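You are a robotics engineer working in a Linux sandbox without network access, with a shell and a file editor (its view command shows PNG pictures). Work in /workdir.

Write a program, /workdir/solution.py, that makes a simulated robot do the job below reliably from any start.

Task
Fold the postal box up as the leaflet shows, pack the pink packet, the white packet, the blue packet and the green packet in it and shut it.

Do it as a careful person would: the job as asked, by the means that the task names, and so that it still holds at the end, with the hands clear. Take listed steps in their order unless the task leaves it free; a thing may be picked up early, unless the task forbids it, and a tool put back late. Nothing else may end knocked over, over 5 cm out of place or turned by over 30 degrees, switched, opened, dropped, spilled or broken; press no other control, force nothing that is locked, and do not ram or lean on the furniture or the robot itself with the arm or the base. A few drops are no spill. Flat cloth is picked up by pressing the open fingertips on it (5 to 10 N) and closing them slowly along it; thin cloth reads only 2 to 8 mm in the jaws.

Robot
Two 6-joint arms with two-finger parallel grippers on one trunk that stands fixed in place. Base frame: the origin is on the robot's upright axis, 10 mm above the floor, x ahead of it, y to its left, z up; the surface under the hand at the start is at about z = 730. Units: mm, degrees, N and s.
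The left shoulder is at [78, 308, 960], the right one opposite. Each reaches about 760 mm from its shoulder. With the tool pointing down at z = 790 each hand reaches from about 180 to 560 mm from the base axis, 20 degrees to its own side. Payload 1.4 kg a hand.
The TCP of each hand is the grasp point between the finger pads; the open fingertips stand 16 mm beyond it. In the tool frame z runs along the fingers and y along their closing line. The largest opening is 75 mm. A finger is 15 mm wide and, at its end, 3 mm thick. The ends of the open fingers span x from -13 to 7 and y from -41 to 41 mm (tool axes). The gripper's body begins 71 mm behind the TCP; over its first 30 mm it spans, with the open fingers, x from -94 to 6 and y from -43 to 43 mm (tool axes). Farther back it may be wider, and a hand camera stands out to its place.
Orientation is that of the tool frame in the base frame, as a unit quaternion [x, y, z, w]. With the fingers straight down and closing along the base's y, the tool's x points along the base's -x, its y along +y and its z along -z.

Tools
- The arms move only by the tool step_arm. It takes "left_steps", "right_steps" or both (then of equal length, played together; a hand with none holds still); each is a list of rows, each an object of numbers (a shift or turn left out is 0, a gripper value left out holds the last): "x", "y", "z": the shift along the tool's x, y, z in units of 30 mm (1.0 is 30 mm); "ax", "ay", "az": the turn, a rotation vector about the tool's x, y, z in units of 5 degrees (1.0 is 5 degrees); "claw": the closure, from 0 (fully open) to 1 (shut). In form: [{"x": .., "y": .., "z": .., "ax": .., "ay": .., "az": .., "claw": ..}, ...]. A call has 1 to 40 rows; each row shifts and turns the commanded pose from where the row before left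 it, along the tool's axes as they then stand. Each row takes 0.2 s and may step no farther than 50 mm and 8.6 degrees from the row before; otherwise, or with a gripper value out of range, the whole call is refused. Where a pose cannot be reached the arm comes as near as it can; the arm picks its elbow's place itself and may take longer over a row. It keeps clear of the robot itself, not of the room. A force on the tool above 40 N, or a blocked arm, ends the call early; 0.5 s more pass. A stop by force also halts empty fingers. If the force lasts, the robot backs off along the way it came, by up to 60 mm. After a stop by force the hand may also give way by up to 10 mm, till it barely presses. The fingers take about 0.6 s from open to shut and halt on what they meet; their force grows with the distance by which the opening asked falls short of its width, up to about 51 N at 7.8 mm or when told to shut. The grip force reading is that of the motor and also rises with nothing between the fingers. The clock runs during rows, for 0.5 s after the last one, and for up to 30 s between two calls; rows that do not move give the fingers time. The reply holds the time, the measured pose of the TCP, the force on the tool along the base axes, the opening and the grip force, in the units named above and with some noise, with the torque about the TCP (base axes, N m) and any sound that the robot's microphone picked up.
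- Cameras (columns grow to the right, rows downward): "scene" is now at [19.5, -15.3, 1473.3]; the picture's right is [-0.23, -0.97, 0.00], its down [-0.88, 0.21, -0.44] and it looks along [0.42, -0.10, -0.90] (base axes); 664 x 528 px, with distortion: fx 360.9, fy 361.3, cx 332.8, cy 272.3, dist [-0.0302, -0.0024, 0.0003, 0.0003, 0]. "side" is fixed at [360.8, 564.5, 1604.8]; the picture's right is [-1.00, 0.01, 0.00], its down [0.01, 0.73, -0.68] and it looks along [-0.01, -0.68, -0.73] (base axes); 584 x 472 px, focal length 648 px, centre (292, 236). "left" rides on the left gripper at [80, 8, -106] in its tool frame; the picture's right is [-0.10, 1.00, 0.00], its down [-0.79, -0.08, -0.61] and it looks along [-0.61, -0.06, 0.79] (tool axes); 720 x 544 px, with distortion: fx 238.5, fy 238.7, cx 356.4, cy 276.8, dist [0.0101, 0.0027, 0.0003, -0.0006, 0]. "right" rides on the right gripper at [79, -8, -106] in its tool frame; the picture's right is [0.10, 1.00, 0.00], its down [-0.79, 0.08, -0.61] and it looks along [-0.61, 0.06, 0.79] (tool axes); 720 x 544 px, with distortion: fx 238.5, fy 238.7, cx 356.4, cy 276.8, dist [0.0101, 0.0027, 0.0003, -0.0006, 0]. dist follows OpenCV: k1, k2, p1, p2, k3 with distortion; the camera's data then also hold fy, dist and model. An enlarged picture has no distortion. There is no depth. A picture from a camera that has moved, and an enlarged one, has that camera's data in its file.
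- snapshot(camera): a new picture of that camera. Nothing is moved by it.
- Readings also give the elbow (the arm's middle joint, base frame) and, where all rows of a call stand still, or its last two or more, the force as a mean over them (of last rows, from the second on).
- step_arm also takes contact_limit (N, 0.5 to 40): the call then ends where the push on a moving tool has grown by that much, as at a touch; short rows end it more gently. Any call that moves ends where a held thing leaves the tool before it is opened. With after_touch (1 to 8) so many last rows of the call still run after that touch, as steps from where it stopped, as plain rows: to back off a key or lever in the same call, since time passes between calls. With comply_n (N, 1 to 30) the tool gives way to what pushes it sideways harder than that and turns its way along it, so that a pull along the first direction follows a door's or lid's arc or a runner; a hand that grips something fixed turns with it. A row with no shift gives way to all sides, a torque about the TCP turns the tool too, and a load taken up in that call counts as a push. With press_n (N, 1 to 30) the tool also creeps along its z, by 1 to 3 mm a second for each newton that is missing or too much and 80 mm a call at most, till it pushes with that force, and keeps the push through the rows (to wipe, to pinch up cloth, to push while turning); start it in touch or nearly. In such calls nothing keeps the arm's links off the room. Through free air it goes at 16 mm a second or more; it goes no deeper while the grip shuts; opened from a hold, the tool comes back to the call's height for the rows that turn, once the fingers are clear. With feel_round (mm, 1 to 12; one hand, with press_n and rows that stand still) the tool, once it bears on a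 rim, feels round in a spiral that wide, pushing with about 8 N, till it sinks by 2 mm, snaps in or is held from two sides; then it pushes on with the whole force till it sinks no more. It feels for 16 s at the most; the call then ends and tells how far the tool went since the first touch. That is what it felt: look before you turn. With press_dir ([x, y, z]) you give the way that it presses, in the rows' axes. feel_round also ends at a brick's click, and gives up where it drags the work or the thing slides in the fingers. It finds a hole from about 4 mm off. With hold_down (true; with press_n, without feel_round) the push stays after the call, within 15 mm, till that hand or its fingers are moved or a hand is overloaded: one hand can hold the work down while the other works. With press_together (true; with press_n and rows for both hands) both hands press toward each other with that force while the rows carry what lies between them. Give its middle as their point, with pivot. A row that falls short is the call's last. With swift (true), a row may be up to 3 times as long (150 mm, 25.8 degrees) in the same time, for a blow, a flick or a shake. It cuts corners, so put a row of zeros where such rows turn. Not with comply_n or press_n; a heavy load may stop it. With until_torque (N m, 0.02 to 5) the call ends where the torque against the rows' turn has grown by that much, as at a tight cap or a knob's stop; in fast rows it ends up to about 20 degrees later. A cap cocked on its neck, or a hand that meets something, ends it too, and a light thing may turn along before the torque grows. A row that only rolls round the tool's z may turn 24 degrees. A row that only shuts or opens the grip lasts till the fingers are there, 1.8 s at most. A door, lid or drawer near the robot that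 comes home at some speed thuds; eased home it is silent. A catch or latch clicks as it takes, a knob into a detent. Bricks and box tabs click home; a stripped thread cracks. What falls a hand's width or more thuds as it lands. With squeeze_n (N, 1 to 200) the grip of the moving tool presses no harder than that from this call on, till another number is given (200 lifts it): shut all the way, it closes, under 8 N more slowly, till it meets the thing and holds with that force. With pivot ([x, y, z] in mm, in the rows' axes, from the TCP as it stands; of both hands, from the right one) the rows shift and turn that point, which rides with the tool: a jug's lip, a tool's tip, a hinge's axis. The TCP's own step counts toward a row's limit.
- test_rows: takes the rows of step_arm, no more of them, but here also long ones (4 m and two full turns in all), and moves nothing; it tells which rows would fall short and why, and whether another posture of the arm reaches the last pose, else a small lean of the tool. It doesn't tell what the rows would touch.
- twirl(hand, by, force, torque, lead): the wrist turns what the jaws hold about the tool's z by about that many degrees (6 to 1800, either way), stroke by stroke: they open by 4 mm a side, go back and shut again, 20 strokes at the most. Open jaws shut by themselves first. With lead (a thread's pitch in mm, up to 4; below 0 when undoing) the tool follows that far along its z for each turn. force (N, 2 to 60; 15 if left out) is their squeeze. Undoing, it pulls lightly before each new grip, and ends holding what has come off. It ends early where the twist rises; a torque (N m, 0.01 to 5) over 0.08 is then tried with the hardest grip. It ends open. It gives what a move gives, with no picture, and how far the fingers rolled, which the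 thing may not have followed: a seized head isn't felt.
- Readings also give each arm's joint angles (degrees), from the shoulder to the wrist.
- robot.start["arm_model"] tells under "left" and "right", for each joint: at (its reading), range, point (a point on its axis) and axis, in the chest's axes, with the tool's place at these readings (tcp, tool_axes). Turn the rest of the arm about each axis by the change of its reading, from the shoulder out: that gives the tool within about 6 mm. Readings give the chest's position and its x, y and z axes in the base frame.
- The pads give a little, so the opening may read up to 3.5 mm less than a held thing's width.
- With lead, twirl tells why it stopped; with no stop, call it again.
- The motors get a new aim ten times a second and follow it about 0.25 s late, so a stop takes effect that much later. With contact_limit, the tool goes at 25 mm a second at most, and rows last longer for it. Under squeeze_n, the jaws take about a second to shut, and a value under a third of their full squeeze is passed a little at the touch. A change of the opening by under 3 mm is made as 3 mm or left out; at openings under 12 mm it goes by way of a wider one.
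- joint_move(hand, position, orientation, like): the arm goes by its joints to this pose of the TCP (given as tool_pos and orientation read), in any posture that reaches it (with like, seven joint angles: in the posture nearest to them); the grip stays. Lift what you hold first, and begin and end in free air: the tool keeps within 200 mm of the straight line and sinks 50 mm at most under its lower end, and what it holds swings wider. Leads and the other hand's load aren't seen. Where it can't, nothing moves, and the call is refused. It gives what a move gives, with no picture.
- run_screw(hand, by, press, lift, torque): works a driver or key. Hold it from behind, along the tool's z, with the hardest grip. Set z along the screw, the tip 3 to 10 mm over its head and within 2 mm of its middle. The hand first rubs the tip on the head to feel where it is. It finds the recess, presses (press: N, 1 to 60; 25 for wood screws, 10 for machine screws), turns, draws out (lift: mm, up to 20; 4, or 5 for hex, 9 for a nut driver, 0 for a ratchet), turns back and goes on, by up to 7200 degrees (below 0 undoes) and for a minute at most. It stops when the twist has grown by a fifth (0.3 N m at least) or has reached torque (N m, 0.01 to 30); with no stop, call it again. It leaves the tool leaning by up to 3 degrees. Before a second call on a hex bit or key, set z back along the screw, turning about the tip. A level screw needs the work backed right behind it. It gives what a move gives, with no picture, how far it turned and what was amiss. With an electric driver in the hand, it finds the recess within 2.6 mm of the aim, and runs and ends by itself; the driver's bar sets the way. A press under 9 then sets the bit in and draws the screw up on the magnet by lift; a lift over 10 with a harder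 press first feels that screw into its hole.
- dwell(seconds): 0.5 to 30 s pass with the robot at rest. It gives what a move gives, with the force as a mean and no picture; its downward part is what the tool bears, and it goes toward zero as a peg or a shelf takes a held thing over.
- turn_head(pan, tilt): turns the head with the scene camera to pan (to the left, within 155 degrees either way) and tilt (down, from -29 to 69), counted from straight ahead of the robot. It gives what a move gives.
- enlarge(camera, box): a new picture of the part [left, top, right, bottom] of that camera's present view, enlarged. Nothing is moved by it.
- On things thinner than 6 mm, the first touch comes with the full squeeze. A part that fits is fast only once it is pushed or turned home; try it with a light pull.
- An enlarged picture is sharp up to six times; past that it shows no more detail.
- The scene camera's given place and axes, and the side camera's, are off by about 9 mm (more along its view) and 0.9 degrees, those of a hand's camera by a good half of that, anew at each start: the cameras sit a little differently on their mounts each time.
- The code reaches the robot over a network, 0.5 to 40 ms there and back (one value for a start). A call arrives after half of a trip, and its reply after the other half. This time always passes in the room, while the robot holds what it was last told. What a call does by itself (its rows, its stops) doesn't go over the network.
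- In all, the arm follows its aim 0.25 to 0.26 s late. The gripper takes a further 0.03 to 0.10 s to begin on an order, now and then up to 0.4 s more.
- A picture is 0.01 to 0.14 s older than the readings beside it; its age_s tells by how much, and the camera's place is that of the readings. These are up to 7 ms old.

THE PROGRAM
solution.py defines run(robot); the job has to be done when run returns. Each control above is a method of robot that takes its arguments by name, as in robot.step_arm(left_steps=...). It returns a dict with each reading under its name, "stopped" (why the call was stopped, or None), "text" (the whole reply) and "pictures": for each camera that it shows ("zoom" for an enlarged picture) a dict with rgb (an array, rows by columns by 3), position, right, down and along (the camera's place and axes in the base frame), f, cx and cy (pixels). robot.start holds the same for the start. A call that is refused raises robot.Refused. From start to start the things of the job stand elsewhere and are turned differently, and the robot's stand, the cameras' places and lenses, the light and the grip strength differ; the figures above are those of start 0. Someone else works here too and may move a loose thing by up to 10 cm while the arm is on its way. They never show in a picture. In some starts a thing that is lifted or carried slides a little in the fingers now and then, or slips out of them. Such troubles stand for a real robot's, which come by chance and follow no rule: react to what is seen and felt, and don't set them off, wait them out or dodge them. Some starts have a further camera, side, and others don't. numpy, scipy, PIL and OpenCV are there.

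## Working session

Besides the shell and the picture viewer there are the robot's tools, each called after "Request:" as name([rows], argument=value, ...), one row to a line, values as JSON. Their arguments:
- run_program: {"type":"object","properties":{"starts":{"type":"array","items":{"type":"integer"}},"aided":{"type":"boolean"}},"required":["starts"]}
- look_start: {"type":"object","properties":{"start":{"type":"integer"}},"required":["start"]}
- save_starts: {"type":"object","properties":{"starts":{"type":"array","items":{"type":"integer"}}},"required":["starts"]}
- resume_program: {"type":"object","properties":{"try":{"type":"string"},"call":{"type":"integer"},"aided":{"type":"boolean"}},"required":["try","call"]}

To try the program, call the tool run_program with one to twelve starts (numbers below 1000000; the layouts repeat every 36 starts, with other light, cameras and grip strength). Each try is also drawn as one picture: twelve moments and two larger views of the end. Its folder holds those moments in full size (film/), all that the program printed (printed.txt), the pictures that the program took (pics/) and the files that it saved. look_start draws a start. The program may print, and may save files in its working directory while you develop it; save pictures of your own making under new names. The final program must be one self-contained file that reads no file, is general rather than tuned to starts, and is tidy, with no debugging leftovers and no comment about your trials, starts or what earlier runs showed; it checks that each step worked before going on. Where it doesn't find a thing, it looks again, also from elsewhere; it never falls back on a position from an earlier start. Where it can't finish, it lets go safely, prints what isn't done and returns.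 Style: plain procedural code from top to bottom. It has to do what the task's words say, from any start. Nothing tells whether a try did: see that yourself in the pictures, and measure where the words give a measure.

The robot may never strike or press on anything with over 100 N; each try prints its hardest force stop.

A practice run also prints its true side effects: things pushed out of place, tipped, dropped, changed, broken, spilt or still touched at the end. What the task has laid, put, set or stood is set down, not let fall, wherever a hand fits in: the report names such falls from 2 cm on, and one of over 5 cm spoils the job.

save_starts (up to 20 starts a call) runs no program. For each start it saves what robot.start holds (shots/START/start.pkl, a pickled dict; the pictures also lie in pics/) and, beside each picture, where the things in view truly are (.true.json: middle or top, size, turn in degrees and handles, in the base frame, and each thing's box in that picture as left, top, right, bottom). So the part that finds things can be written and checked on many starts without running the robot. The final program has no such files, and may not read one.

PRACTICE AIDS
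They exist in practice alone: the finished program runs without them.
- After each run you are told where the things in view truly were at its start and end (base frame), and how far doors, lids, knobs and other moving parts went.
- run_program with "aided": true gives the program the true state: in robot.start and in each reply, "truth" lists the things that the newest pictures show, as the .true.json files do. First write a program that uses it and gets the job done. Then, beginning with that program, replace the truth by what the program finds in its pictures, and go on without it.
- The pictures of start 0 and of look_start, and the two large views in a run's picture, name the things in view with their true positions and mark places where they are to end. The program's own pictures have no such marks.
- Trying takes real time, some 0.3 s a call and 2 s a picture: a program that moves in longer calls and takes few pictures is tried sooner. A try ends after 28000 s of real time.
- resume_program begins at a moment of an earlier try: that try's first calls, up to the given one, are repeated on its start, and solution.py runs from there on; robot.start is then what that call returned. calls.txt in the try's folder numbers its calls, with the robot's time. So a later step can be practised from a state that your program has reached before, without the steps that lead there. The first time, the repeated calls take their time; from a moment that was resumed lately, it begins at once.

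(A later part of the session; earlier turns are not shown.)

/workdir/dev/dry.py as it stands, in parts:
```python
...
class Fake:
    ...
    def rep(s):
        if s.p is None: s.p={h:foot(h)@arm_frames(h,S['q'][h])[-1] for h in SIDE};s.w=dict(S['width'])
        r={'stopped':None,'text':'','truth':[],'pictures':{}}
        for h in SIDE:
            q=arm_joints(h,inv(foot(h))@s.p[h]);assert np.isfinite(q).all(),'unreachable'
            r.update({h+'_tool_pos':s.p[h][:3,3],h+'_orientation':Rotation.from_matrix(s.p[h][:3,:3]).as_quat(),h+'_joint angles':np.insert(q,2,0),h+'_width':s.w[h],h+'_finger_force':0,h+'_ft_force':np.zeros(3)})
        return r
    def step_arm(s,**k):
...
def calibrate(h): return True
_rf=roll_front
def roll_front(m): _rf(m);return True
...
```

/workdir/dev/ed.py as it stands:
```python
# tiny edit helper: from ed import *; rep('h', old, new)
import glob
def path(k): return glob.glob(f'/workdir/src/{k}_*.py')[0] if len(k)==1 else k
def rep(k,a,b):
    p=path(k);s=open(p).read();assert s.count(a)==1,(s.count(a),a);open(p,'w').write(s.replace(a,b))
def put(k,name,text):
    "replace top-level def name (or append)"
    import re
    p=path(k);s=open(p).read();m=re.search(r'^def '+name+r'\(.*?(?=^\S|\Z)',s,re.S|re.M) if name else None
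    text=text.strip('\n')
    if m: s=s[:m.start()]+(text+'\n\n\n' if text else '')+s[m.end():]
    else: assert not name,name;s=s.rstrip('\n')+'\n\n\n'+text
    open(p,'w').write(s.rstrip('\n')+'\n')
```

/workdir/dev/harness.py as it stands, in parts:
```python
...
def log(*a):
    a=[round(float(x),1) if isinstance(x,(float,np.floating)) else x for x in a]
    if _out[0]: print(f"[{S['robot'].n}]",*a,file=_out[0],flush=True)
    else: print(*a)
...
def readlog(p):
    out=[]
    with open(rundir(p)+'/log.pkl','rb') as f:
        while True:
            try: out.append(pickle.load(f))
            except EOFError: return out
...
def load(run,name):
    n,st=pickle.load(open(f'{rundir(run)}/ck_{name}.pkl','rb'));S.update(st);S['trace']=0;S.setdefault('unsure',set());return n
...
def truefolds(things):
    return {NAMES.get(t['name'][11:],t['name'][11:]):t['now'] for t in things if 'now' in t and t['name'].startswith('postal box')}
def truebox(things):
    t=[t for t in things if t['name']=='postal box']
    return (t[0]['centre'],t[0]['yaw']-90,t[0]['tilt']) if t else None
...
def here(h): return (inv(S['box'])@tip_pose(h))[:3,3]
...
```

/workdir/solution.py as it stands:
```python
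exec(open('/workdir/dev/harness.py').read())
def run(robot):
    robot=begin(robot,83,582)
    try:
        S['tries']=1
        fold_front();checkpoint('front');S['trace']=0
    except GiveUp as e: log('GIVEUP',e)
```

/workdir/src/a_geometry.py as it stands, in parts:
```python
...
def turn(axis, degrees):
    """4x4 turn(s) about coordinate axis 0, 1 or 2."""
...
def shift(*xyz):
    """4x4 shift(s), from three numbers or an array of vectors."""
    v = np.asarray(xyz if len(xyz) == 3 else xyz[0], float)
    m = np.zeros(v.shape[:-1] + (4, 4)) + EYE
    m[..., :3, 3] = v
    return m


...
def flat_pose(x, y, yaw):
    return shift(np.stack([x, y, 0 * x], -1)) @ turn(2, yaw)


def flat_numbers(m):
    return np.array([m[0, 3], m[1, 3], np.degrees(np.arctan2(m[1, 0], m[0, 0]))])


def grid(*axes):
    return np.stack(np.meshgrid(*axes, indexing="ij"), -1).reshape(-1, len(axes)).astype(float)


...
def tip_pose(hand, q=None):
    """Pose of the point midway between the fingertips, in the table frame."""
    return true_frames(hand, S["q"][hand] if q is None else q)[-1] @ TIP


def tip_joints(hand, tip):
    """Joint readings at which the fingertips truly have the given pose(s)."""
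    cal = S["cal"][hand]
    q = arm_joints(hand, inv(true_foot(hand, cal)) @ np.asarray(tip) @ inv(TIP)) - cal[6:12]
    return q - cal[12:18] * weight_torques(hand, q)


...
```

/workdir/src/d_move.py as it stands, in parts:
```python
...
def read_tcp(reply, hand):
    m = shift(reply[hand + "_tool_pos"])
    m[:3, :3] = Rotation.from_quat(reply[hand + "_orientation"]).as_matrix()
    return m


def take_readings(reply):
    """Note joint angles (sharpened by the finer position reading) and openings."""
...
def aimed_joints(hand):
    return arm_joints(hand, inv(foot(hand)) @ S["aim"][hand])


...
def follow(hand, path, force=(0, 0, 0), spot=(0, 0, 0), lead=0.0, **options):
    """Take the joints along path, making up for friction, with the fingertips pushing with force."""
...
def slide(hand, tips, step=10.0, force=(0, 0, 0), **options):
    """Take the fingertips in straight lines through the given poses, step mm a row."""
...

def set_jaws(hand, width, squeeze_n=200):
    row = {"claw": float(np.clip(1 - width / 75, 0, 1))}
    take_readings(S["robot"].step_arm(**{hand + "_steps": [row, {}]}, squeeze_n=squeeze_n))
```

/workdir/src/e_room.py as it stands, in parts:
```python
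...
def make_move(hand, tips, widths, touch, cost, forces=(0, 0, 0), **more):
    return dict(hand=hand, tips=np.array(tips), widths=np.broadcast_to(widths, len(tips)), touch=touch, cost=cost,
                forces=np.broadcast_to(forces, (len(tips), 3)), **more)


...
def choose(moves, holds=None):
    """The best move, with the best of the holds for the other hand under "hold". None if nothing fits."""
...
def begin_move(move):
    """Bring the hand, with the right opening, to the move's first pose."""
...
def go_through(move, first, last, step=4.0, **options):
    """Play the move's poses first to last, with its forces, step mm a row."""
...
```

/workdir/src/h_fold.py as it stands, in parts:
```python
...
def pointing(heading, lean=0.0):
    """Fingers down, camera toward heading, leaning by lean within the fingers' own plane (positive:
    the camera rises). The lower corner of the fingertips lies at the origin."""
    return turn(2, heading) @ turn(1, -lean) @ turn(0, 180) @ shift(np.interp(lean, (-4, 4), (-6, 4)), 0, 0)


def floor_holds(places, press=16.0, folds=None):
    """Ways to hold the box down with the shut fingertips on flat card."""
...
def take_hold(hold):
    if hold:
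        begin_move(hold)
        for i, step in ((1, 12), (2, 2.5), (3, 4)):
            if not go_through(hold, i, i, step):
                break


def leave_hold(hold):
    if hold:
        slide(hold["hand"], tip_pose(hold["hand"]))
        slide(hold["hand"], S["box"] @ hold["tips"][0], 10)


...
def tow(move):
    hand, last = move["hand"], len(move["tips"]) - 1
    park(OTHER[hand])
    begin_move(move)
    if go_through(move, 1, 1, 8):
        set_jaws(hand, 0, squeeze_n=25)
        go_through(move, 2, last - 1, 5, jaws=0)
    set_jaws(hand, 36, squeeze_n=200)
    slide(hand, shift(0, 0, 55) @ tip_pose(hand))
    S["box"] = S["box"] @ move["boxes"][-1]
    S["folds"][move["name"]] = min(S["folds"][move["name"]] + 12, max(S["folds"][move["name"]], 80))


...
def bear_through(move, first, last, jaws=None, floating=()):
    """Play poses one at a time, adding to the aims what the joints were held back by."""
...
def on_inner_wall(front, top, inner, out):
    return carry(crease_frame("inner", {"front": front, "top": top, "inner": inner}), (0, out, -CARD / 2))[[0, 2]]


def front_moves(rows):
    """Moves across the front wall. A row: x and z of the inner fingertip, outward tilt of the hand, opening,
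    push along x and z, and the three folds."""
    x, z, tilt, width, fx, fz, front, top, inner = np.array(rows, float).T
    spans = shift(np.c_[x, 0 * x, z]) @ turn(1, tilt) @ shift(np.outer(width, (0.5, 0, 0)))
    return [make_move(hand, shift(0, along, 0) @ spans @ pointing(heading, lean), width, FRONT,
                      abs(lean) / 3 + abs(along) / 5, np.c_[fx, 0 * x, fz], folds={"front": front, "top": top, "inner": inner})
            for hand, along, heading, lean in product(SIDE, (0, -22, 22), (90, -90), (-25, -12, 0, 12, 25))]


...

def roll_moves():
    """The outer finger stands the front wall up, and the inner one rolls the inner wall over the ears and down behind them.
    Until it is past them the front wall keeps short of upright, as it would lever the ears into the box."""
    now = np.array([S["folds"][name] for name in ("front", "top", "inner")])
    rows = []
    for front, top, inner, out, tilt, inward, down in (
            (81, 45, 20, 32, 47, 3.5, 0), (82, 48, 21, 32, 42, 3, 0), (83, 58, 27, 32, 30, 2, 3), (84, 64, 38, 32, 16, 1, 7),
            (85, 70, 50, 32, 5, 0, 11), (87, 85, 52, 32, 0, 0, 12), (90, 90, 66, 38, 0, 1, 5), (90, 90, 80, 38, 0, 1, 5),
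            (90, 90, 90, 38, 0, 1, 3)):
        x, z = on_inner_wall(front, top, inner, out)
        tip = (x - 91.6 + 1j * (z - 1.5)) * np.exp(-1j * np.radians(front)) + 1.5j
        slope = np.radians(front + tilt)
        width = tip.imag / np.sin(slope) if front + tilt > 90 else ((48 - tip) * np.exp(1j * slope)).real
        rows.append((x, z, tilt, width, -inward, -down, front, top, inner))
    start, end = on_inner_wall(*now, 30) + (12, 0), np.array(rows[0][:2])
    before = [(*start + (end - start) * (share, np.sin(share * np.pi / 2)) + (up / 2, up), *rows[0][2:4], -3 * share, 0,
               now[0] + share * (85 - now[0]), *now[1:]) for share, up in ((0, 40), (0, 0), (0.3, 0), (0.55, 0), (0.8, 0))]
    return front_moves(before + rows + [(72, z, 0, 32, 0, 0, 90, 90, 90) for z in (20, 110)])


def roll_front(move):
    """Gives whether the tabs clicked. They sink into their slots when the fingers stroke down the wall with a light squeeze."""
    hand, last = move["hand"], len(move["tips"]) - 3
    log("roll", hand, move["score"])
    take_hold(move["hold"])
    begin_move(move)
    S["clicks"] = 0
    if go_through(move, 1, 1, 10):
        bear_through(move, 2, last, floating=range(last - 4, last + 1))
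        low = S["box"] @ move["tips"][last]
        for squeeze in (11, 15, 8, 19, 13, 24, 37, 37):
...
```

```bash
cd /workdir/dev; cat > /tmp/e.py <<'EOF'
from ed import *
put('h','front_moves','')
put('h','roll_moves','''
def roll_moves():
    """The outer finger stands the front wall up, and the inner one rolls the inner wall over the ears and down behind them.
    Until it is past them the front wall keeps short of upright, as it would lever the ears into the box.
    The hand then slides along the wall and leans back. A row: x and z of the inner fingertip, outward tilt
    of the hand, opening, push along x and z, and the three folds."""
    now = np.array([S["folds"][name] for name in ("front", "top", "inner")])
    rows = []
    for front, top, inner, out, tilt, inward, down in (
            (81, 45, 20, 32, 47, 3.5, 0), (82, 48, 21, 32, 42, 3, 0), (83, 58, 27, 32, 30, 2, 3), (84, 64, 38, 32, 16, 1, 7),
            (85, 70, 50, 32, 5, 0, 11), (87, 85, 52, 32, 0, 0, 12), (90, 90, 66, 38, 0, 1, 5), (90, 90, 80, 38, 0, 1, 3)):
        x, z = on_inner_wall(front, top, inner, out)
        tip = (x - 91.6 + 1j * (z - 1.5)) * np.exp(-1j * np.radians(front)) + 1.5j
        slope = np.radians(front + tilt)
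        width = tip.imag / np.sin(slope) if front + tilt > 90 else ((48 - tip) * np.exp(1j * slope)).real
        rows.append((x, z, tilt, width, -inward, -down, front, top, inner))
    start, end = on_inner_wall(*now, 30) + (12, 0), np.array(rows[0][:2])
    before = [(*start + (end - start) * (share, np.sin(share * np.pi / 2)) + (up / 2, up), *rows[0][2:4], -3 * share, 0,
               now[0] + share * (85 - now[0]), *now[1:]) for share, up in ((0, 40), (0, 0), (0.3, 0), (0.55, 0), (0.8, 0))]
    after = [(77, z, 0, 17, 0, 0, 90, 90, 90) for z in (20, 45, 110)]
    x, z, tilt, width, fx, fz, front, top, inner = np.array(before + rows + after, float).T
    spans = shift(np.c_[x, 0 * x, z]) @ turn(1, tilt) @ shift(np.outer(width, (0.5, 0, 0)))
    moves = []
    for hand, along, heading, lean, aside in product(SIDE, (0, -22, 22), (90, -90), (-25, -12, 0, 12, 25), (45, 65)):
        rolling = shift(0, along, 0) @ spans[:-3] @ pointing(heading, lean)
        leaning = shift(0, aside * heading / 90, 0) @ spans[-3:] @ np.array([pointing(heading, back) for back in (14, 25, 10)])
        moves.append(make_move(hand, np.vstack([rolling, leaning]), width, FRONT, abs(lean) / 3 + abs(along) / 5,
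                               np.c_[fx, 0 * x, fz], folds={"front": front, "top": top, "inner": inner}))
    return moves
''')
put('h','roll_front','''
def seat_tabs(hand, upright, leaning):
    """While the fingers hold the doubled wall together, press on its top with the heel of the hand until the tabs click."""
    slide(hand, upright, 4)
    set_jaws(hand, 0, squeeze_n=15)
    slide(hand, shift(0, 0, 3) @ leaning, 3)
    for press in (6, 12, 17, 22, 26, 30):
        if S["clicks"] > 1 or not follow(hand, [tip_joints(hand, leaning)], (0, 0, -press), (-92, 0, -85)):
            break
        log("heel", press, S["reply"][hand + "_ft_force"], S["reply"][hand + "_finger_force"], S["width"][hand], here(hand), S["robot"].folds.get("top"))
    slide(hand, upright, 3)


def roll_front(move):
    """Gives whether the tabs clicked."""
    hand, last = move["hand"], len(move["tips"]) - 3
    log("roll", hand, move["score"])
    take_hold(move["hold"])
    begin_move(move)
    S["clicks"] = 0
    if go_through(move, 1, 1, 10):
        bear_through(move, 2, last - 1, floating=range(last - 4, last))
        for _ in range(3):
            if tip_pose(hand)[2, 3] < 40 and not S["clicks"]:
                set_jaws(hand, 17)
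                seat_tabs(hand, *shift([(0, 0, -6), (0, 0, -28)]) @ S["box"] @ move["tips"][-3:-1])
    slide(hand, tip_pose(hand))
    set_jaws(hand, max(S["width"][hand], 32))
    slide(hand, S["box"] @ move["tips"][-1], 8)
    leave_hold(move["hold"])
    return S["clicks"] > 0
''')
put('d','set_jaws','''
def set_jaws(hand, width, squeeze_n=200):
    play(hand, [aimed_joints(hand)] * 2, width, squeeze_n=squeeze_n)
''')
EOF
python3 - <<'EOF'
import re
s=open('/tmp/e.py').read()
s=s[:s.index("put('d','set_jaws'")]
s+='''
put('d','set_jaws',"""
def set_jaws(hand, width, squeeze_n=200):
    send(hand, [{"claw": float(np.clip(1 - width / 75, 0, 1))}, {}], squeeze_n=squeeze_n)
""")
rep('d','def play(','''+repr('''def send(hand, rows, **options):
    """One call for one hand. Gives why it ended early, if it did."""
    reply = S["robot"].step_arm(**{hand + "_steps": rows}, **options)
    take_readings(reply)
    stopped = reply["stopped"] or "out of reach" * ("out of reach" in reply["text"])
    if stopped:
        log("STOPPED", stopped)
        S["aim"] = {arm: read_tcp(reply, arm) for arm in SIDE}
        S["unsure"] = set(SIDE)
    return stopped


def play(''')+''')
rep('d',"""        reply = S["robot"].step_arm(**{hand + "_steps": rows}, **options)
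        take_readings(reply)
        if not reply["stopped"] and "out of reach" not in reply["text"]:
            S["aim"][hand], todo = part[-1][0], todo[40:]
            continue
        log("STOPPED", reply["stopped"])
        S["aim"] = {arm: read_tcp(reply, arm) for arm in SIDE}
        S["unsure"] = set(SIDE)
""","""        stopped = send(hand, rows, **options)
        if not stopped:
            S["aim"][hand], todo = part[-1][0], todo[40:]
            continue
""")
rep('d','left the tool", reply["stopped"] or "")','left the tool", stopped)')
'''
open('/tmp/e.py','w').write(s)
EOF
PYTHONPATH=. python3 /tmp/e.py; cd ..; cat > /tmp/t.py <<'EOF'
exec(open('/workdir/dev/harness.py').read())
load(83,582)
holds = floor_holds(grid((-55, -25), (-40, 0, 40)), 18)
m=choose(roll_moves(),holds);print(flat_numbers(S['box']),m and (m['hand'],m['score'],m['spare'],m['path'][-2]))
EOF
python3 /tmp/t.py; cat dev/dry.py
```

```text
[400.8  47.4  72.9] None
# dry run of solution.py against a kinematic stand-in (no physics, no pictures)
import os,sys,time
src=open('/workdir/solution.py').read()
os.makedirs('/tmp/dry',exist_ok=True);os.chdir('/tmp/dry')
exec(src)
class Fake:
    Refused=RuntimeError
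    start={'truth':[]}
    def __init__(s): s.p=None;s.sq=200
    def rep(s):
        if s.p is None: s.p={h:foot(h)@arm_frames(h,S['q'][h])[-1] for h in SIDE};s.w=dict(S['width'])
        r={'stopped':None,'text':'','truth':[],'pictures':{}}
        for h in SIDE:
            q=arm_joints(h,inv(foot(h))@s.p[h]);assert np.isfinite(q).all(),'unreachable'
            r.update({h+'_tool_pos':s.p[h][:3,3],h+'_orientation':Rotation.from_matrix(s.p[h][:3,:3]).as_quat(),h+'_joint angles':np.insert(q,2,0),h+'_width':s.w[h],h+'_finger_force':0,h+'_ft_force':np.zeros(3)})
        return r
    def step_arm(s,**k):
        s.rep()
        for h in SIDE:
            rows=k.get(h+'_steps') or []
            assert len(rows)<=40
            for r in rows:
                if 'squeeze_n' in k: s.sq=k['squeeze_n']
                if 'claw' in r: s.w[h]=max(75*(1-r['claw']),42 if s.sq==6 else 2.3)
            if rows: s.p[h]=foot(h)@arm_frames(h,S['want'][h])[-1]
        return s.rep()
    def __getattr__(s,n): return lambda **k:s.rep()
def look(*a): park(*SIDE)
def look_at_packets(): park(*SIDE)
def calibrate(h): return True
_rf=roll_front
def roll_front(m): _rf(m);return True
def gather(n): return {},None
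def survey(robot):
    run,start=eval(os.environ.get('FROM','65,24'));load((run,start),'cal')
    map_table(S['scene_picture'],colour_maps(S['scene_picture']))
t=time.time()
try: run(Fake())
finally: print(open('o.txt').read()[-int(sys.argv[1]) if len(sys.argv)>1 else -1500:],'dry time',round(time.time()-t,1))
```

Request:
resume_program(try="083_start25", call=582, aided=true)

```text
start 25: the program ran to its end; ended at 1254 s after 76 calls; force stops 0; side effects: none; picture: runs/086_start25/film.png
truly, at the start (base frame, mm): postal box middle [399.0, -1.0, 736.0], turned 151.0 degrees; packet middle [579.0, 335.0, 748.0], turned -2.0 degrees; postal box inside top [398.0, -2.0, 738.0], turned 151.0 degrees; packet middle [517.0, 255.0, 744.0], turned 3.0 degrees; packet middle [587.0, 162.0, 745.0], turned -153.0 degrees; packet middle [694.0, 255.0, 749.0], turned -61.0 degrees; postal box back wall middle [344.0, -103.0, 736.0], turned to -0.0 degrees (shut 90.0, open 0.0); postal box right back ear middle [229.0, -40.0, 736.0], turned to 0.0 degrees (shut 90.0, open 0.0); postal box lid middle [291.0, -200.0, 736.0], turned to 0.0 degrees (shut 90.0, open 0.0); postal box right side middle [284.0, 61.0, 736.0], turned to 0.0 degrees (shut 90.0, open 0.0); postal box right lid wing middle [183.0, -145.0, 736.0], turned to 0.0 degrees (shut 90.0, open 0.0); postal box left back ear middle [459.0, -164.0, 736.0], turned to 0.0 degrees (shut 90.0, open 0.0); postal box left side middle [514.0, -63.0, 736.0], turned to 0.0 degrees (shut 90.0, open 0.0); postal box right front ear middle [340.0, 165.0, 736.0], turned to -0.0 degrees (shut 90.0, open 0.0); postal box left lid wing middle [395.0, -260.0, 736.0], turned to 0.0 degrees (shut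 90.0, open 0.0); postal box front wall middle [454.0, 101.0, 736.0], turned to -0.0 degrees (shut 90.0, open 0.0)
truly, at the end (base frame, mm): postal box middle [341.0, 28.0, 736.0], turned 162.0 degrees; packet middle [579.0, 335.0, 748.0], turned -2.0 degrees; postal box inside top [340.0, 26.0, 738.0], turned 162.0 degrees; packet middle [483.0, 356.0, 744.0], turned 10.0 degrees; packet middle [535.0, 438.0, 745.0], turned -161.0 degrees; packet middle [694.0, 255.0, 749.0], turned -61.0 degrees; plywood divider middle [93.0, -647.0, 793.0], turned -127.0 degrees; plywood divider middle [71.0, -677.0, 793.0], turned -127.0 degrees; postal box lid flap middle [236.0, -288.0, 736.0], turned to 0.1 degrees (shut 90.0, open 0.0); plywood divider middle [48.0, -708.0, 793.0], turned -127.0 degrees; plywood divider middle [25.0, -738.0, 793.0], turned -127.0 degrees; divider holder middle [48.0, -708.0, 747.0], turned -127.0 degrees; postal box left lid wing middle [383.0, -228.0, 736.0], turned to 0.2 degrees (shut 90.0, open 0.0); postal box lid middle [269.0, -187.0, 736.0], turned to -0.0 degrees (shut 90.0, open 0.0)
truly, parts that move: postal box back wall turns from 90 (shut) to 0 (open) degrees: -0 at the start, -0.1 to -0 on the way, 0 at the end; postal box right back ear turns from 90 (shut) to 0 (open) degrees: 0 at the start, 0 to 85.8 on the way, 85.7 at the end; postal box lid turns from 90 (shut) to 0 (open) degrees: 0 at the start, 0 to 0 on the way, -0 at the end; postal box right side turns from 90 (shut) to 0 (open) degrees: 0 at the start, 0 to 90 on the way, 81.4 at the end; postal box right lid wing turns from 90 (shut) to 0 (open) degrees: 0 at the start, 0 to 0 on the way, 0 at the end; postal box left back ear turns from 90 (shut) to 0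 (open) degrees: 0 at the start, 0 to 82.6 on the way, 82.5 at the end; postal box left side turns from 90 (shut) to 0 (open) degrees: 0 at the start, 0 to 90.1 on the way, 81.6 at the end; postal box right front ear turns from 90 (shut) to 0 (open) degrees: -0 at the start, -0 to 110.9 on the way, 82.5 at the end
```

```bash
cd /workdir; dev/o
```

```text
/workdir/runs/086_start25
[582] place [330.  30.  72.] 39.9 30 overhang -14.1
[583] tow [400.8  47.4  72.9] ('right', array([330.,  30.,  72.]), 53) []
[592] look [325.  30.  72.] err [0.1 0.  0.1] 0.81 0.54 LS 81/81
[592] roll left 48.6
[612] STOPPED stopped in row 3 (left hand): the held thing left the tool
[620] heel 6 [7.9, -2.3, 8.5] 10.0 14.3 [85.5 32.8  9. ] 71.5
[621] heel 12 [8.5, -1.7, 11.9] 9.4 14.3 [85.9 35.5  7.4] 71.5
[622] heel 17 [12.3, -3.4, 15.7] 9.6 14.3 [86.1 37.2  6.2] 71.4
[623] heel 22 [12.2, -2.0, 20.2] 9.8 14.2 [86.  37.7  5.9] 71.3
[624] heel 26 [10.1, -0.9, 21.5] 10.1 14.2 [85.9 37.8  5.9] 71.3
[625] heel 30 [10.1, -1.5, 24.6] 9.0 14.2 [86.3 38.1  5.3] 71.3
[631] heel 6 [-4.5, 4.5, 9.5] 13.8 13.3 [87.4 57.3 15.6] 70.9
[632] heel 12 [2.4, 0.6, 15.6] 13.8 13.3 [87.6 57.7 15.4] 70.9
[633] heel 17 [-2.0, 2.5, 18.1] 13.4 13.3 [87.6 57.7 15.2] 70.9
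[634] heel 22 [-2.0, 2.7, 24.1] 13.1 13.1 [88.  59.6 14.5] 71.0
[635] heel 26 [-7.3, 5.0, 26.5] 13.6 13.1 [88.4 59.9 11.9] 71.0
[636] heel 30 [-0.9, 2.1, 25.3] 13.5 13.1 [88.5 62.3 11.8] 71.0
[642] heel 6 [-7.4, 6.8, 9.8] 13.2 13.8 [91.  62.5 17.9] 72.0
[643] heel 12 [-7.3, 7.1, 17.1] 13.1 13.8 [91.1 62.7 17.7] 72.1
[644] heel 17 [-2.5, 4.2, 19.6] 13.7 13.8 [91.1 63.  17.6] 72.1
[645] heel 22 [-9.4, 6.5, 25.6] 13.5 13.8 [91.1 63.3 17.7] 72.1
[646] heel 26 [-3.9, 4.9, 28.8] 13.0 13.7 [92.3 67.4 14.7] 72.1
[647] heel 30 [-5.5, 4.7, 27.3] 12.3 13.7 [91.5 64.2 16.6] 72.1
[658] look [331.  33.  71.] err [ 0.5  0.1 -0.8] 0.83 0.58 front 50/50 top 52/52 inner 58/58
[658] GIVEUP the front wall's tabs do not lock
```

```bash
cd /workdir; cat > dev/t.py <<'EOF'
# python3 dev/t.py run ckrun ck hand folds a b
exec(open('/workdir/dev/harness.py').read())
r,cr,ck,h,names,a,b=sys.argv[1:8]
P=lambda s:tuple(s.split(',')) if ',' in s else s
load(P(cr),ck)
R=lambda v:' '.join(f'{x:.0f}' for x in v)
for n,c,k,x in readlog(P(r)):
    f=truefolds(x.get('truth') or []);v=[f.get(a.replace('_',' '),np.nan) for a in names.split(',')];bx=truebox(x.get('truth') or [])
    if int(a)<=n<=int(b) and h+'_steps' in k:
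        take_readings(x);B=S['T']@flat_pose(*bx[0][:2],bx[1]) if bx else S['box'];T=inv(B)@tip_pose(h)
        print(n,R(v),'| w',x[h+'_width'],round(x[h+'_finger_force']),'| F',R(S['box'][:3,:3].T@x[h+'_ft_force']),'| at',R(T[:3,3]),'y',R(T[:3,1]*57),'z',R(T[:3,2]*57),'| box',R(flat_numbers(inv(S['box'])@B)),bx and bx[2],(x["stopped"] or '')[30:60])
EOF
python3 dev/t.py 86 86 592 left front,top,inner 606 650
```

```text
606 89 52 25 | w 41.5 1 | F 2 -4 1 | at 78 -4 53 y 49 -1 -29 z -29 -0 -49 | box -0 -0 1 0 
607 92 54 35 | w 41.5 1 | F 2 -2 5 | at 76 -4 49 y 55 -1 -17 z -17 0 -55 | box -0 -0 1 0 
609 91 59 40 | w 36.5 0 | F 1 2 15 | at 76 -4 48 y 57 -1 -6 z -6 0 -57 | box -0 -0 1 0 
610 89 97 57 | w 30.4 2 | F -2 -2 4 | at 82 3 6 y 57 -1 1 z 1 0 -57 | box -0 -0 1 0 
611 89 96 63 | w 25.9 9 | F -0 -1 -3 | at 83 4 6 y 57 0 1 z 1 1 -57 | box -0 -0 -0 0 
612 89 74 97 | w 16.6 3 | F -1 -0 -0 | at 86 3 6 y 57 -1 0 z 0 2 -57 | box 1 0 1 0 the held thing left the tool; 
613 89 74 97 | w 16.6 2 | F -0 -3 0 | at 87 3 6 y 57 -1 -0 z -0 0 -57 | box -0 -2 1 0 
615 89 74 97 | w 16.6 2 | F 1 2 -0 | at 86 2 6 y 57 -1 0 z 0 0 -57 | box -0 -2 1 0 
616 89 74 97 | w 16.6 3 | F 1 2 -0 | at 86 2 6 y 57 -1 0 z 0 0 -57 | box -0 -2 1 0 
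617 89 74 97 | w 16.9 4 | F 1 -2 1 | at 86 29 7 y 57 -1 -1 z -0 5 -57 | box -1 -1 1 0 
618 89 73 98 | w 15.6 10 | F 1 -3 -0 | at 87 28 8 y 57 -2 -0 z -0 6 -57 | box -1 -1 2 0 
619 89 73 99 | w 15.5 8 | F 2 2 1 | at 86 30 9 y 57 -2 -0 z 0 16 -55 | box 0 -1 2 0 
620 89 72 102 | w 14.3 10 | F 0 -8 8 | at 87 30 9 y 57 -2 -1 z -0 16 -55 | box -0 -0 2 0 
621 89 72 102 | w 14.3 9 | F 1 -9 12 | at 87 33 7 y 57 -2 -1 z -0 17 -54 | box -0 -0 2 0 
622 89 71 102 | w 14.3 10 | F 1 -13 16 | at 87 34 6 y 57 -2 -1 z -0 17 -54 | box -0 -0 2 0 
623 89 71 102 | w 14.2 10 | F 2 -12 20 | at 87 35 6 y 57 -2 -1 z -0 18 -54 | box -0 -0 2 0 
624 89 71 102 | w 14.2 10 | F 2 -10 22 | at 87 35 6 y 57 -2 -1 z -0 18 -54 | box -0 -0 2 0 
625 89 71 102 | w 14.2 9 | F 2 -10 25 | at 88 35 5 y 57 -1 -1 z -1 18 -54 | box -0 -0 2 0 
626 89 70 104 | w 13.5 12 | F -0 -11 -4 | at 87 32 7 y 57 -2 -1 z -0 6 -57 | box -0 -0 2 0 
627 89 71 102 | w 17.3 0 | F -1 -5 -2 | at 89 54 12 y 57 -2 0 z 1 11 -56 | box -0 -0 2 0 
628 89 73 99 | w 15.1 9 | F 2 5 0 | at 87 55 12 y 57 -2 -0 z 0 11 -56 | box -0 -0 2 0 
629 89 71 102 | w 13.9 9 | F 2 3 0 | at 87 55 12 y 57 -2 -0 z 0 11 -56 | box -0 -0 2 0 
630 89 71 103 | w 13.8 9 | F 2 11 2 | at 88 56 16 y 57 -1 0 z 1 21 -53 | box 1 -2 1 0 
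631 89 71 103 | w 13.3 14 | F 3 6 10 | at 87 57 16 y 57 -2 0 z 1 21 -53 | box 1 -2 1 0 
632 89 71 103 | w 13.3 14 | F 1 -2 16 | at 87 58 15 y 57 -2 0 z 1 21 -53 | box 1 -2 1 0 
633 89 71 103 | w 13.3 13 | F 2 3 18 | at 87 58 15 y 57 -2 0 z 1 21 -53 | box 1 -2 1 0 
634 89 71 103 | w 13.1 13 | F 2 3 24 | at 88 60 15 y 57 -2 0 z 1 22 -53 | box 1 -2 1 0 
635 89 71 103 | w 13.1 14 | F 3 8 26 | at 88 60 12 y 57 -2 0 z 1 22 -53 | box 1 -2 1 0 
636 89 71 103 | w 13.1 14 | F 2 2 25 | at 88 62 12 y 57 -2 0 z 1 22 -52 | box 1 -2 1 0 
637 90 70 104 | w 12.7 11 | F 0 -7 1 | at 87 57 15 y 57 -1 -0 z -0 11 -56 | box 1 -2 1 0 
638 89 73 97 | w 17.0 2 | F 2 1 0 | at 86 67 15 y 57 -1 -0 z -0 13 -56 | box 1 -2 1 0 
639 89 73 96 | w 17.2 2 | F 1 6 2 | at 86 67 15 y 57 -1 -0 z 0 13 -55 | box 1 -2 1 0 
640 89 72 100 | w 14.4 9 | F 1 4 0 | at 87 67 14 y 57 -1 0 z 0 13 -55 | box 1 -2 1 0 
641 89 72 101 | w 14.3 9 | F 4 13 3 | at 89 66 18 y 57 -1 0 z 1 22 -53 | box 3 -4 -0 0 
642 89 72 101 | w 13.8 13 | F 4 9 10 | at 88 67 18 y 57 -2 0 z 1 22 -52 | box 3 -4 -0 0 
643 89 72 101 | w 13.8 13 | F 5 9 17 | at 88 67 18 y 57 -2 1 z 1 23 -52 | box 3 -4 -0 0 
644 89 72 101 | w 13.8 14 | F 3 4 20 | at 88 67 18 y 57 -2 1 z 1 23 -52 | box 3 -4 -0 0 
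645 89 72 101 | w 13.8 14 | F 3 11 26 | at 88 68 18 y 57 -2 1 z 1 23 -52 | box 3 -4 -0 0 
646 89 72 101 | w 13.7 13 | F 3 5 29 | at 89 72 15 y 57 -2 1 z 2 24 -52 | box 3 -4 -0 0 
647 89 72 101 | w 13.7 12 | F 3 7 27 | at 88 68 17 y 57 -2 1 z 1 23 -52 | box 3 -4 -0 0 
648 90 71 103 | w 13.3 10 | F 0 -7 0 | at 88 67 18 y 57 -1 0 z 1 13 -56 | box 3 -4 -0 0 
649 90 71 103 | w 13.1 10 | F 2 0 -1 | at 89 67 17 y 57 -1 1 z 1 13 -56 | box 3 -4 -0 0 
650 88 71 88 | w 32.1 1 | F -2 -3 0 | at 87 66 17 y 57 -1 -0 z 0 13 -56 | box 3 -4 -0 0 
```

```bash
cd /workdir/dev; cat > /tmp/e.py <<'EOF'
from ed import *
rep('h','for z in (20, 45, 110)]','for z in (20, 55, 110)]')
rep('h','for back in (14, 25, 10)','for back in (15, 26, 10)')
put('h','seat_tabs','''
def seat_tabs(move, opening):
    """Pinch the doubled wall together, and press on its top with the heel of the hand until the tabs click."""
    hand, last = move["hand"], len(move["tips"]) - 3
    upright, leaning = shift([(0, 0, 0), (0, 0, -31)]) @ S["box"] @ move["tips"][last:-1]
    go_through(move, last, last, 5)
    bear_through(move, last, last)
    set_jaws(hand, opening)
    slide(hand, shift(0, 0, 3) @ leaning, 3)
    for press in (6, 12, 17, 22, 26, 30):
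        if S["clicks"] > 1 or not follow(hand, [tip_joints(hand, leaning)], (0, 0, -press), (-92, 0, -85)):
            break
        log("heel", press, S["reply"][hand + "_ft_force"], S["reply"][hand + "_finger_force"], S["width"][hand], here(hand), S["robot"].folds.get("top"))
    slide(hand, upright, 3)
''')
rep('h','''        for _ in range(3):
            if tip_pose(hand)[2, 3] < 40 and not S["clicks"]:
                set_jaws(hand, 17)
                seat_tabs(hand, *shift([(0, 0, -6), (0, 0, -28)]) @ S["box"] @ move["tips"][-3:-1])
''','''        for opening in (8, 6.5, 9):
            if tip_pose(hand)[2, 3] < 40 and not S["clicks"]:
                seat_tabs(move, opening)
''')
EOF
PYTHONPATH=. python3 /tmp/e.py; cd ..; sed -i 's/begin(robot,83,582)/begin(robot,86,592)/' solution.py; python3 dev/dry.py 300
```

```text
 25.8] None
[644] heel 12 [0. 0. 0.] 0 9.0 [85.5 68.6 25.8] None
[645] heel 17 [0. 0. 0.] 0 9.0 [85.5 68.6 25.8] None
[646] heel 22 [0. 0. 0.] 0 9.0 [85.5 68.6 25.8] None
[647] heel 26 [0. 0. 0.] 0 9.0 [85.5 68.6 25.8] None
[648] heel 30 [0. 0. 0.] 0 9.0 [85.5 68.6 25.8] None
[656] CHECKPOINT front
 dry time 0.9
```

Request:
resume_program(try="086_start25", call=592, aided=true)

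```text
start 25: the program ran to its end; ended at 1253 s after 59 calls; force stops 0; side effects: none; picture: runs/087_start25/film.png
truly, at the start (base frame, mm): postal box middle [399.0, -1.0, 736.0], turned 151.0 degrees; packet middle [579.0, 335.0, 748.0], turned -2.0 degrees; postal box inside top [398.0, -2.0, 738.0], turned 151.0 degrees; packet middle [517.0, 255.0, 744.0], turned 3.0 degrees; packet middle [587.0, 162.0, 745.0], turned -153.0 degrees; packet middle [694.0, 255.0, 749.0], turned -61.0 degrees; postal box back wall middle [344.0, -103.0, 736.0], turned to -0.0 degrees (shut 90.0, open 0.0); postal box right back ear middle [229.0, -40.0, 736.0], turned to 0.0 degrees (shut 90.0, open 0.0); postal box lid middle [291.0, -200.0, 736.0], turned to 0.0 degrees (shut 90.0, open 0.0); postal box right side middle [284.0, 61.0, 736.0], turned to 0.0 degrees (shut 90.0, open 0.0); postal box right lid wing middle [183.0, -145.0, 736.0], turned to 0.0 degrees (shut 90.0, open 0.0); postal box left back ear middle [459.0, -164.0, 736.0], turned to 0.0 degrees (shut 90.0, open 0.0); postal box left side middle [514.0, -63.0, 736.0], turned to 0.0 degrees (shut 90.0, open 0.0); postal box right front ear middle [340.0, 165.0, 736.0], turned to -0.0 degrees (shut 90.0, open 0.0); postal box left lid wing middle [395.0, -260.0, 736.0], turned to 0.0 degrees (shut 90.0, open 0.0); postal box front wall middle [454.0, 101.0, 736.0], turned to -0.0 degrees (shut 90.0, open 0.0)
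truly, at the end (base frame, mm): postal box middle [326.0, 34.0, 736.0], turned 164.0 degrees; packet middle [579.0, 335.0, 748.0], turned -2.0 degrees; postal box inside top [325.0, 32.0, 738.0], turned 164.0 degrees; packet middle [483.0, 356.0, 744.0], turned 10.0 degrees; packet middle [535.0, 438.0, 745.0], turned -161.0 degrees; packet middle [694.0, 255.0, 749.0], turned -61.0 degrees; plywood divider middle [93.0, -647.0, 793.0], turned -127.0 degrees; plywood divider middle [71.0, -677.0, 793.0], turned -127.0 degrees; postal box lid flap middle [233.0, -285.0, 736.0], turned to 0.1 degrees (shut 90.0, open 0.0); plywood divider middle [48.0, -708.0, 793.0], turned -127.0 degrees; plywood divider middle [25.0, -738.0, 793.0], turned -127.0 degrees; divider holder middle [48.0, -708.0, 747.0], turned -127.0 degrees; postal box left lid wing middle [378.0, -220.0, 736.0], turned to 0.1 degrees (shut 90.0, open 0.0); postal box lid middle [263.0, -183.0, 736.0], turned to -0.0 degrees (shut 90.0, open 0.0)
truly, parts that move: postal box back wall turns from 90 (shut) to 0 (open) degrees: -0 at the start, -0.1 to -0 on the way, 0 at the end; postal box right back ear turns from 90 (shut) to 0 (open) degrees: 0 at the start, 0 to 85.8 on the way, 85.7 at the end; postal box lid turns from 90 (shut) to 0 (open) degrees: 0 at the start, 0 to 0 on the way, -0 at the end; postal box right side turns from 90 (shut) to 0 (open) degrees: 0 at the start, 0 to 90.2 on the way, 88.8 at the end; postal box right lid wing turns from 90 (shut) to 0 (open) degrees: 0 at the start, 0 to 0 on the way, 0 at the end; postal box left back ear turns from 90 (shut) to 0 (open) degrees: 0 at the start, 0 to 82.6 on the way, 82.5 at the end; postal box left side turns from 90 (shut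) to 0 (open) degrees: 0 at the start, 0 to 90.3 on the way, 88.8 at the end; postal box right front ear turns from 90 (shut) to 0 (open) degrees: -0 at the start, -0 to 109.9 on the way, 89.6 at the end
```

```bash
cd /workdir; dev/o;python3 dev/t.py 87 86 592 left front,top,inner 610 626
```

```text
/workdir/runs/087_start25
[592] roll left 44.1
[619] heel 6 [8.2, -2.4, 9.0] 21.6 9.4 [82.4 45.2 18.9] 68.6
[620] heel 12 [5.2, -1.6, 12.7] 22.1 9.4 [82.7 45.9 18.5] 68.6
[621] heel 17 [7.9, -0.5, 16.3] 21.8 9.4 [83.1 47.6 17.7] 68.9
[622] heel 22 [7.9, -2.6, 18.7] 21.6 9.4 [83.3 47.9 17.4] 69.8
[623] heel 26 [10.2, -2.9, 21.1] 22.6 9.4 [83.2 48.2 17.1] 71.3
[624] heel 30 [13.1, -4.4, 23.5] 22.0 9.4 [83.4 48.4 16.5] 74.8
[631] heel 6 [5.0, -1.4, 4.5] 23.2 9.1 [86.8 59.2 20.6] 77.3
[632] heel 12 [3.4, -0.6, 8.2] 23.1 9.1 [86.8 59.5 20.3] 77.3
[633] heel 17 [3.6, 0.4, 13.1] 22.5 9.1 [87.  59.7 20. ] 77.3
[634] heel 22 [4.8, -1.6, 17.2] 23.1 9.0 [87.3 61.8 19.7] 77.3
[635] heel 26 [3.3, 0.4, 20.5] 22.4 9.0 [87.5 62.1 19.4] 77.5
[636] heel 30 [7.3, -1.7, 24.0] 22.8 9.1 [87.4 62.4 19.2] 78.3
[642] TEXT heard: click, click
[651] look [316.  38.  73.] err [ 0.4 -0.4 -0.6] 0.81 0.58 front 90/90 top 80/80 inner 99/99
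[651] CHECKPOINT front
610 90 98 52 | w 32.1 1 | F -1 -1 5 | at 80 0 12 y 57 -1 1 z 1 -0 -57 | box -0 -0 1 0 
611 88 85 73 | w 26.5 1 | F 1 4 2 | at 82 -0 14 y 57 -1 -0 z -0 0 -57 | box -0 -0 1 0 
612 90 79 87 | w 18.5 22 | F 1 0 5 | at 86 -1 14 y 57 -1 0 z 0 1 -57 | box -0 -0 1 0 
613 89 78 89 | w 17.8 15 | F 0 -4 5 | at 85 -1 14 y 57 -1 0 z 0 -0 -57 | box -0 -0 1 0 
614 89 78 90 | w 17.7 6 | F 1 -7 1 | at 85 7 15 y 57 -2 -1 z -1 4 -57 | box -2 5 2 0 
615 89 78 90 | w 17.7 6 | F 1 -5 2 | at 86 6 15 y 57 -2 -1 z -0 4 -57 | box -2 6 3 0 
616 89 76 93 | w 17.6 7 | F 1 -7 2 | at 88 11 17 y 57 -6 -2 z -1 10 -56 | box -6 20 8 0 
617 90 69 111 | w 9.9 26 | F 1 -7 0 | at 90 12 18 y 57 -5 -1 z -0 10 -56 | box -6 21 8 0 
618 90 69 111 | w 9.2 21 | F 0 4 -1 | at 90 12 19 y 57 -4 0 z 2 20 -53 | box -6 20 8 0 
619 90 69 112 | w 9.4 22 | F 0 -9 9 | at 91 13 19 y 57 -4 0 z 2 20 -53 | box -6 20 8 0 
620 90 69 111 | w 9.4 22 | F 0 -5 13 | at 91 13 18 y 57 -4 -0 z 1 21 -53 | box -6 20 8 0 
621 90 69 111 | w 9.4 22 | F 2 -8 16 | at 92 15 18 y 57 -4 0 z 1 21 -53 | box -6 20 8 0 
622 90 70 110 | w 9.4 22 | F -0 -8 19 | at 92 15 17 y 57 -4 0 z 2 21 -53 | box -6 20 8 0 
623 90 71 109 | w 9.4 23 | F 0 -11 21 | at 92 15 17 y 57 -4 0 z 2 21 -53 | box -6 20 8 0 
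624 90 75 106 | w 9.4 22 | F -0 -14 24 | at 92 16 16 y 57 -4 -0 z 1 21 -53 | box -6 20 8 0 
625 90 80 101 | w 9.5 23 | F -0 -10 -1 | at 91 10 17 y 57 -4 -1 z -0 10 -56 | box -6 21 8 0 
626 90 79 100 | w 16.6 1 | F -2 -4 -1 | at 92 28 17 y 57 -7 -1 z 1 13 -55 | box -5 21 8 0 
```

```bash
cd /workdir/dev; cat > /tmp/e.py <<'EOF'
from ed import *
rep('h',"(90, 90, 80, 38, 0, 1, 3)):","(90, 90, 80, 38, 0, 1, 3),\n            (90, 90, 90, 36, 0, 1, 0)):")
rep('h',"The hand then slides along the wall and leans back. A row: x and z of the inner fingertip, outward tilt\n    of the hand,","At the end the hand leans back. A row: x and z of the inner fingertip, outward tilt of the hand,\n   ")
rep('h',"after = [(77, z, 0, 17, 0, 0, 90, 90, 90) for z in (20, 55, 110)]","after = [(rows[-1][0], z, *rows[-1][2:]) for z in (55, 110)]")
s=open(path('h')).read()
a=s.index('    moves = []\n    for hand, along, heading, lean, aside');b=s.index('def seat_tabs')
s=s[:a]+'''    moves = []
    for hand, along, heading, lean in product(SIDE, (28, 45), (90, -90), (-12, 0, 12)):
        lies = np.array([pointing(heading, lean)] * (len(x) - 2) + [pointing(heading, 26), pointing(heading, lean)])
        moves.append(make_move(hand, shift(0, along * heading / 90, 0) @ spans @ lies, width, FRONT, abs(lean - 4) / 3 + along / 8,
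                               np.c_[fx, 0 * x, fz], folds={"front": front, "top": top, "inner": inner}))
    return moves


'''+s[b:]
open(path('h'),'w').write(s)
put('h','seat_tabs','''
def seat_tabs(move, opening):
    """Hold the doubled wall so that its tabs stand over their slots, and press on its top with the heel of the hand."""
    hand = move["hand"]
    upright, leaning = shift([(0, 0, 3), (0, 0, -32)]) @ S["box"] @ move["tips"][-3:-1]
    set_jaws(hand, opening + 4)
    slide(hand, shift(0, 0, 3) @ leaning, 3)
    set_jaws(hand, opening)
    for press in (6, 12, 17, 22, 27):
        if S["clicks"] > 1 or not follow(hand, [tip_joints(hand, leaning)], (0, 0, -press), (-92, 0, -85)):
            break
        log("heel", press, S["reply"][hand + "_ft_force"], S["reply"][hand + "_finger_force"], S["width"][hand], here(hand), S["robot"].folds.get("top"))
    slide(hand, upright, 3)
''')
rep('h','''        bear_through(move, 2, last - 1, floating=range(last - 4, last))
        for opening in (8, 6.5, 9):
            if tip_pose(hand)[2, 3] < 40 and not S["clicks"]:
''','''        bear_through(move, 2, last, floating=range(last - 4, last - 1))
        for opening in (9.3, 10, 8.6, 10.7, 8):
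            if tip_pose(hand)[2, 3] < 40 and not S["clicks"]:
                set_jaws(hand, 5)
''')
EOF
PYTHONPATH=. python3 /tmp/e.py; cd ..; python3 dev/dry.py 3000 | grep -v heel
```

```text
[592] roll left 29.3
[671] CHECKPOINT front
 dry time 0.9
```

Request:
resume_program(try="086_start25", call=592, aided=true)

```text
start 25: the program ran to its end; ended at 1284 s after 84 calls; force stops 0; side effects: none; picture: runs/088_start25/film.png
truly, at the start (base frame, mm): postal box middle [399.0, -1.0, 736.0], turned 151.0 degrees; packet middle [579.0, 335.0, 748.0], turned -2.0 degrees; postal box inside top [398.0, -2.0, 738.0], turned 151.0 degrees; packet middle [517.0, 255.0, 744.0], turned 3.0 degrees; packet middle [587.0, 162.0, 745.0], turned -153.0 degrees; packet middle [694.0, 255.0, 749.0], turned -61.0 degrees; postal box back wall middle [344.0, -103.0, 736.0], turned to -0.0 degrees (shut 90.0, open 0.0); postal box right back ear middle [229.0, -40.0, 736.0], turned to 0.0 degrees (shut 90.0, open 0.0); postal box lid middle [291.0, -200.0, 736.0], turned to 0.0 degrees (shut 90.0, open 0.0); postal box right side middle [284.0, 61.0, 736.0], turned to 0.0 degrees (shut 90.0, open 0.0); postal box right lid wing middle [183.0, -145.0, 736.0], turned to 0.0 degrees (shut 90.0, open 0.0); postal box left back ear middle [459.0, -164.0, 736.0], turned to 0.0 degrees (shut 90.0, open 0.0); postal box left side middle [514.0, -63.0, 736.0], turned to 0.0 degrees (shut 90.0, open 0.0); postal box right front ear middle [340.0, 165.0, 736.0], turned to -0.0 degrees (shut 90.0, open 0.0); postal box left lid wing middle [395.0, -260.0, 736.0], turned to 0.0 degrees (shut 90.0, open 0.0); postal box front wall middle [454.0, 101.0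, 736.0], turned to -0.0 degrees (shut 90.0, open 0.0)
truly, at the end (base frame, mm): postal box middle [316.0, 33.0, 736.0], turned 164.0 degrees; packet middle [579.0, 335.0, 748.0], turned -2.0 degrees; postal box inside top [316.0, 31.0, 738.0], turned 164.0 degrees; packet middle [483.0, 356.0, 744.0], turned 10.0 degrees; packet middle [535.0, 438.0, 745.0], turned -161.0 degrees; packet middle [694.0, 255.0, 749.0], turned -61.0 degrees; plywood divider middle [93.0, -647.0, 793.0], turned -127.0 degrees; plywood divider middle [71.0, -677.0, 793.0], turned -127.0 degrees; postal box lid flap middle [223.0, -286.0, 736.0], turned to 0.1 degrees (shut 90.0, open 0.0); plywood divider middle [48.0, -708.0, 793.0], turned -127.0 degrees; plywood divider middle [25.0, -738.0, 793.0], turned -127.0 degrees; divider holder middle [48.0, -708.0, 747.0], turned -127.0 degrees; postal box left lid wing middle [368.0, -221.0, 736.0], turned to 0.3 degrees (shut 90.0, open 0.0); postal box lid middle [253.0, -184.0, 736.0], turned to 0.1 degrees (shut 90.0, open 0.0)
truly, parts that move: postal box back wall turns from 90 (shut) to 0 (open) degrees: -0 at the start, -0.3 to 1 on the way, -0.1 at the end; postal box right back ear turns from 90 (shut) to 0 (open) degrees: 0 at the start, 0 to 85.8 on the way, 85.6 at the end; postal box lid turns from 90 (shut) to 0 (open) degrees: 0 at the start, 0 to 0.1 on the way, 0.1 at the end; postal box right side turns from 90 (shut) to 0 (open) degrees: 0 at the start, 0 to 90 on the way, 88.8 at the end; postal box right lid wing turns from 90 (shut) to 0 (open) degrees: 0 at the start, 0 to 0 on the way, 0 at the end; postal box left back ear turns from 90 (shut) to 0 (open) degrees: 0 at the start, 0 to 82.6 on the way, 82.5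 at the end; postal box left side turns from 90 (shut) to 0 (open) degrees: 0 at the start, 0 to 90 on the way, 88.8 at the end; postal box right front ear turns from 90 (shut) to 0 (open) degrees: -0 at the start, -0 to 110.1 on the way, 89.6 at the end
```

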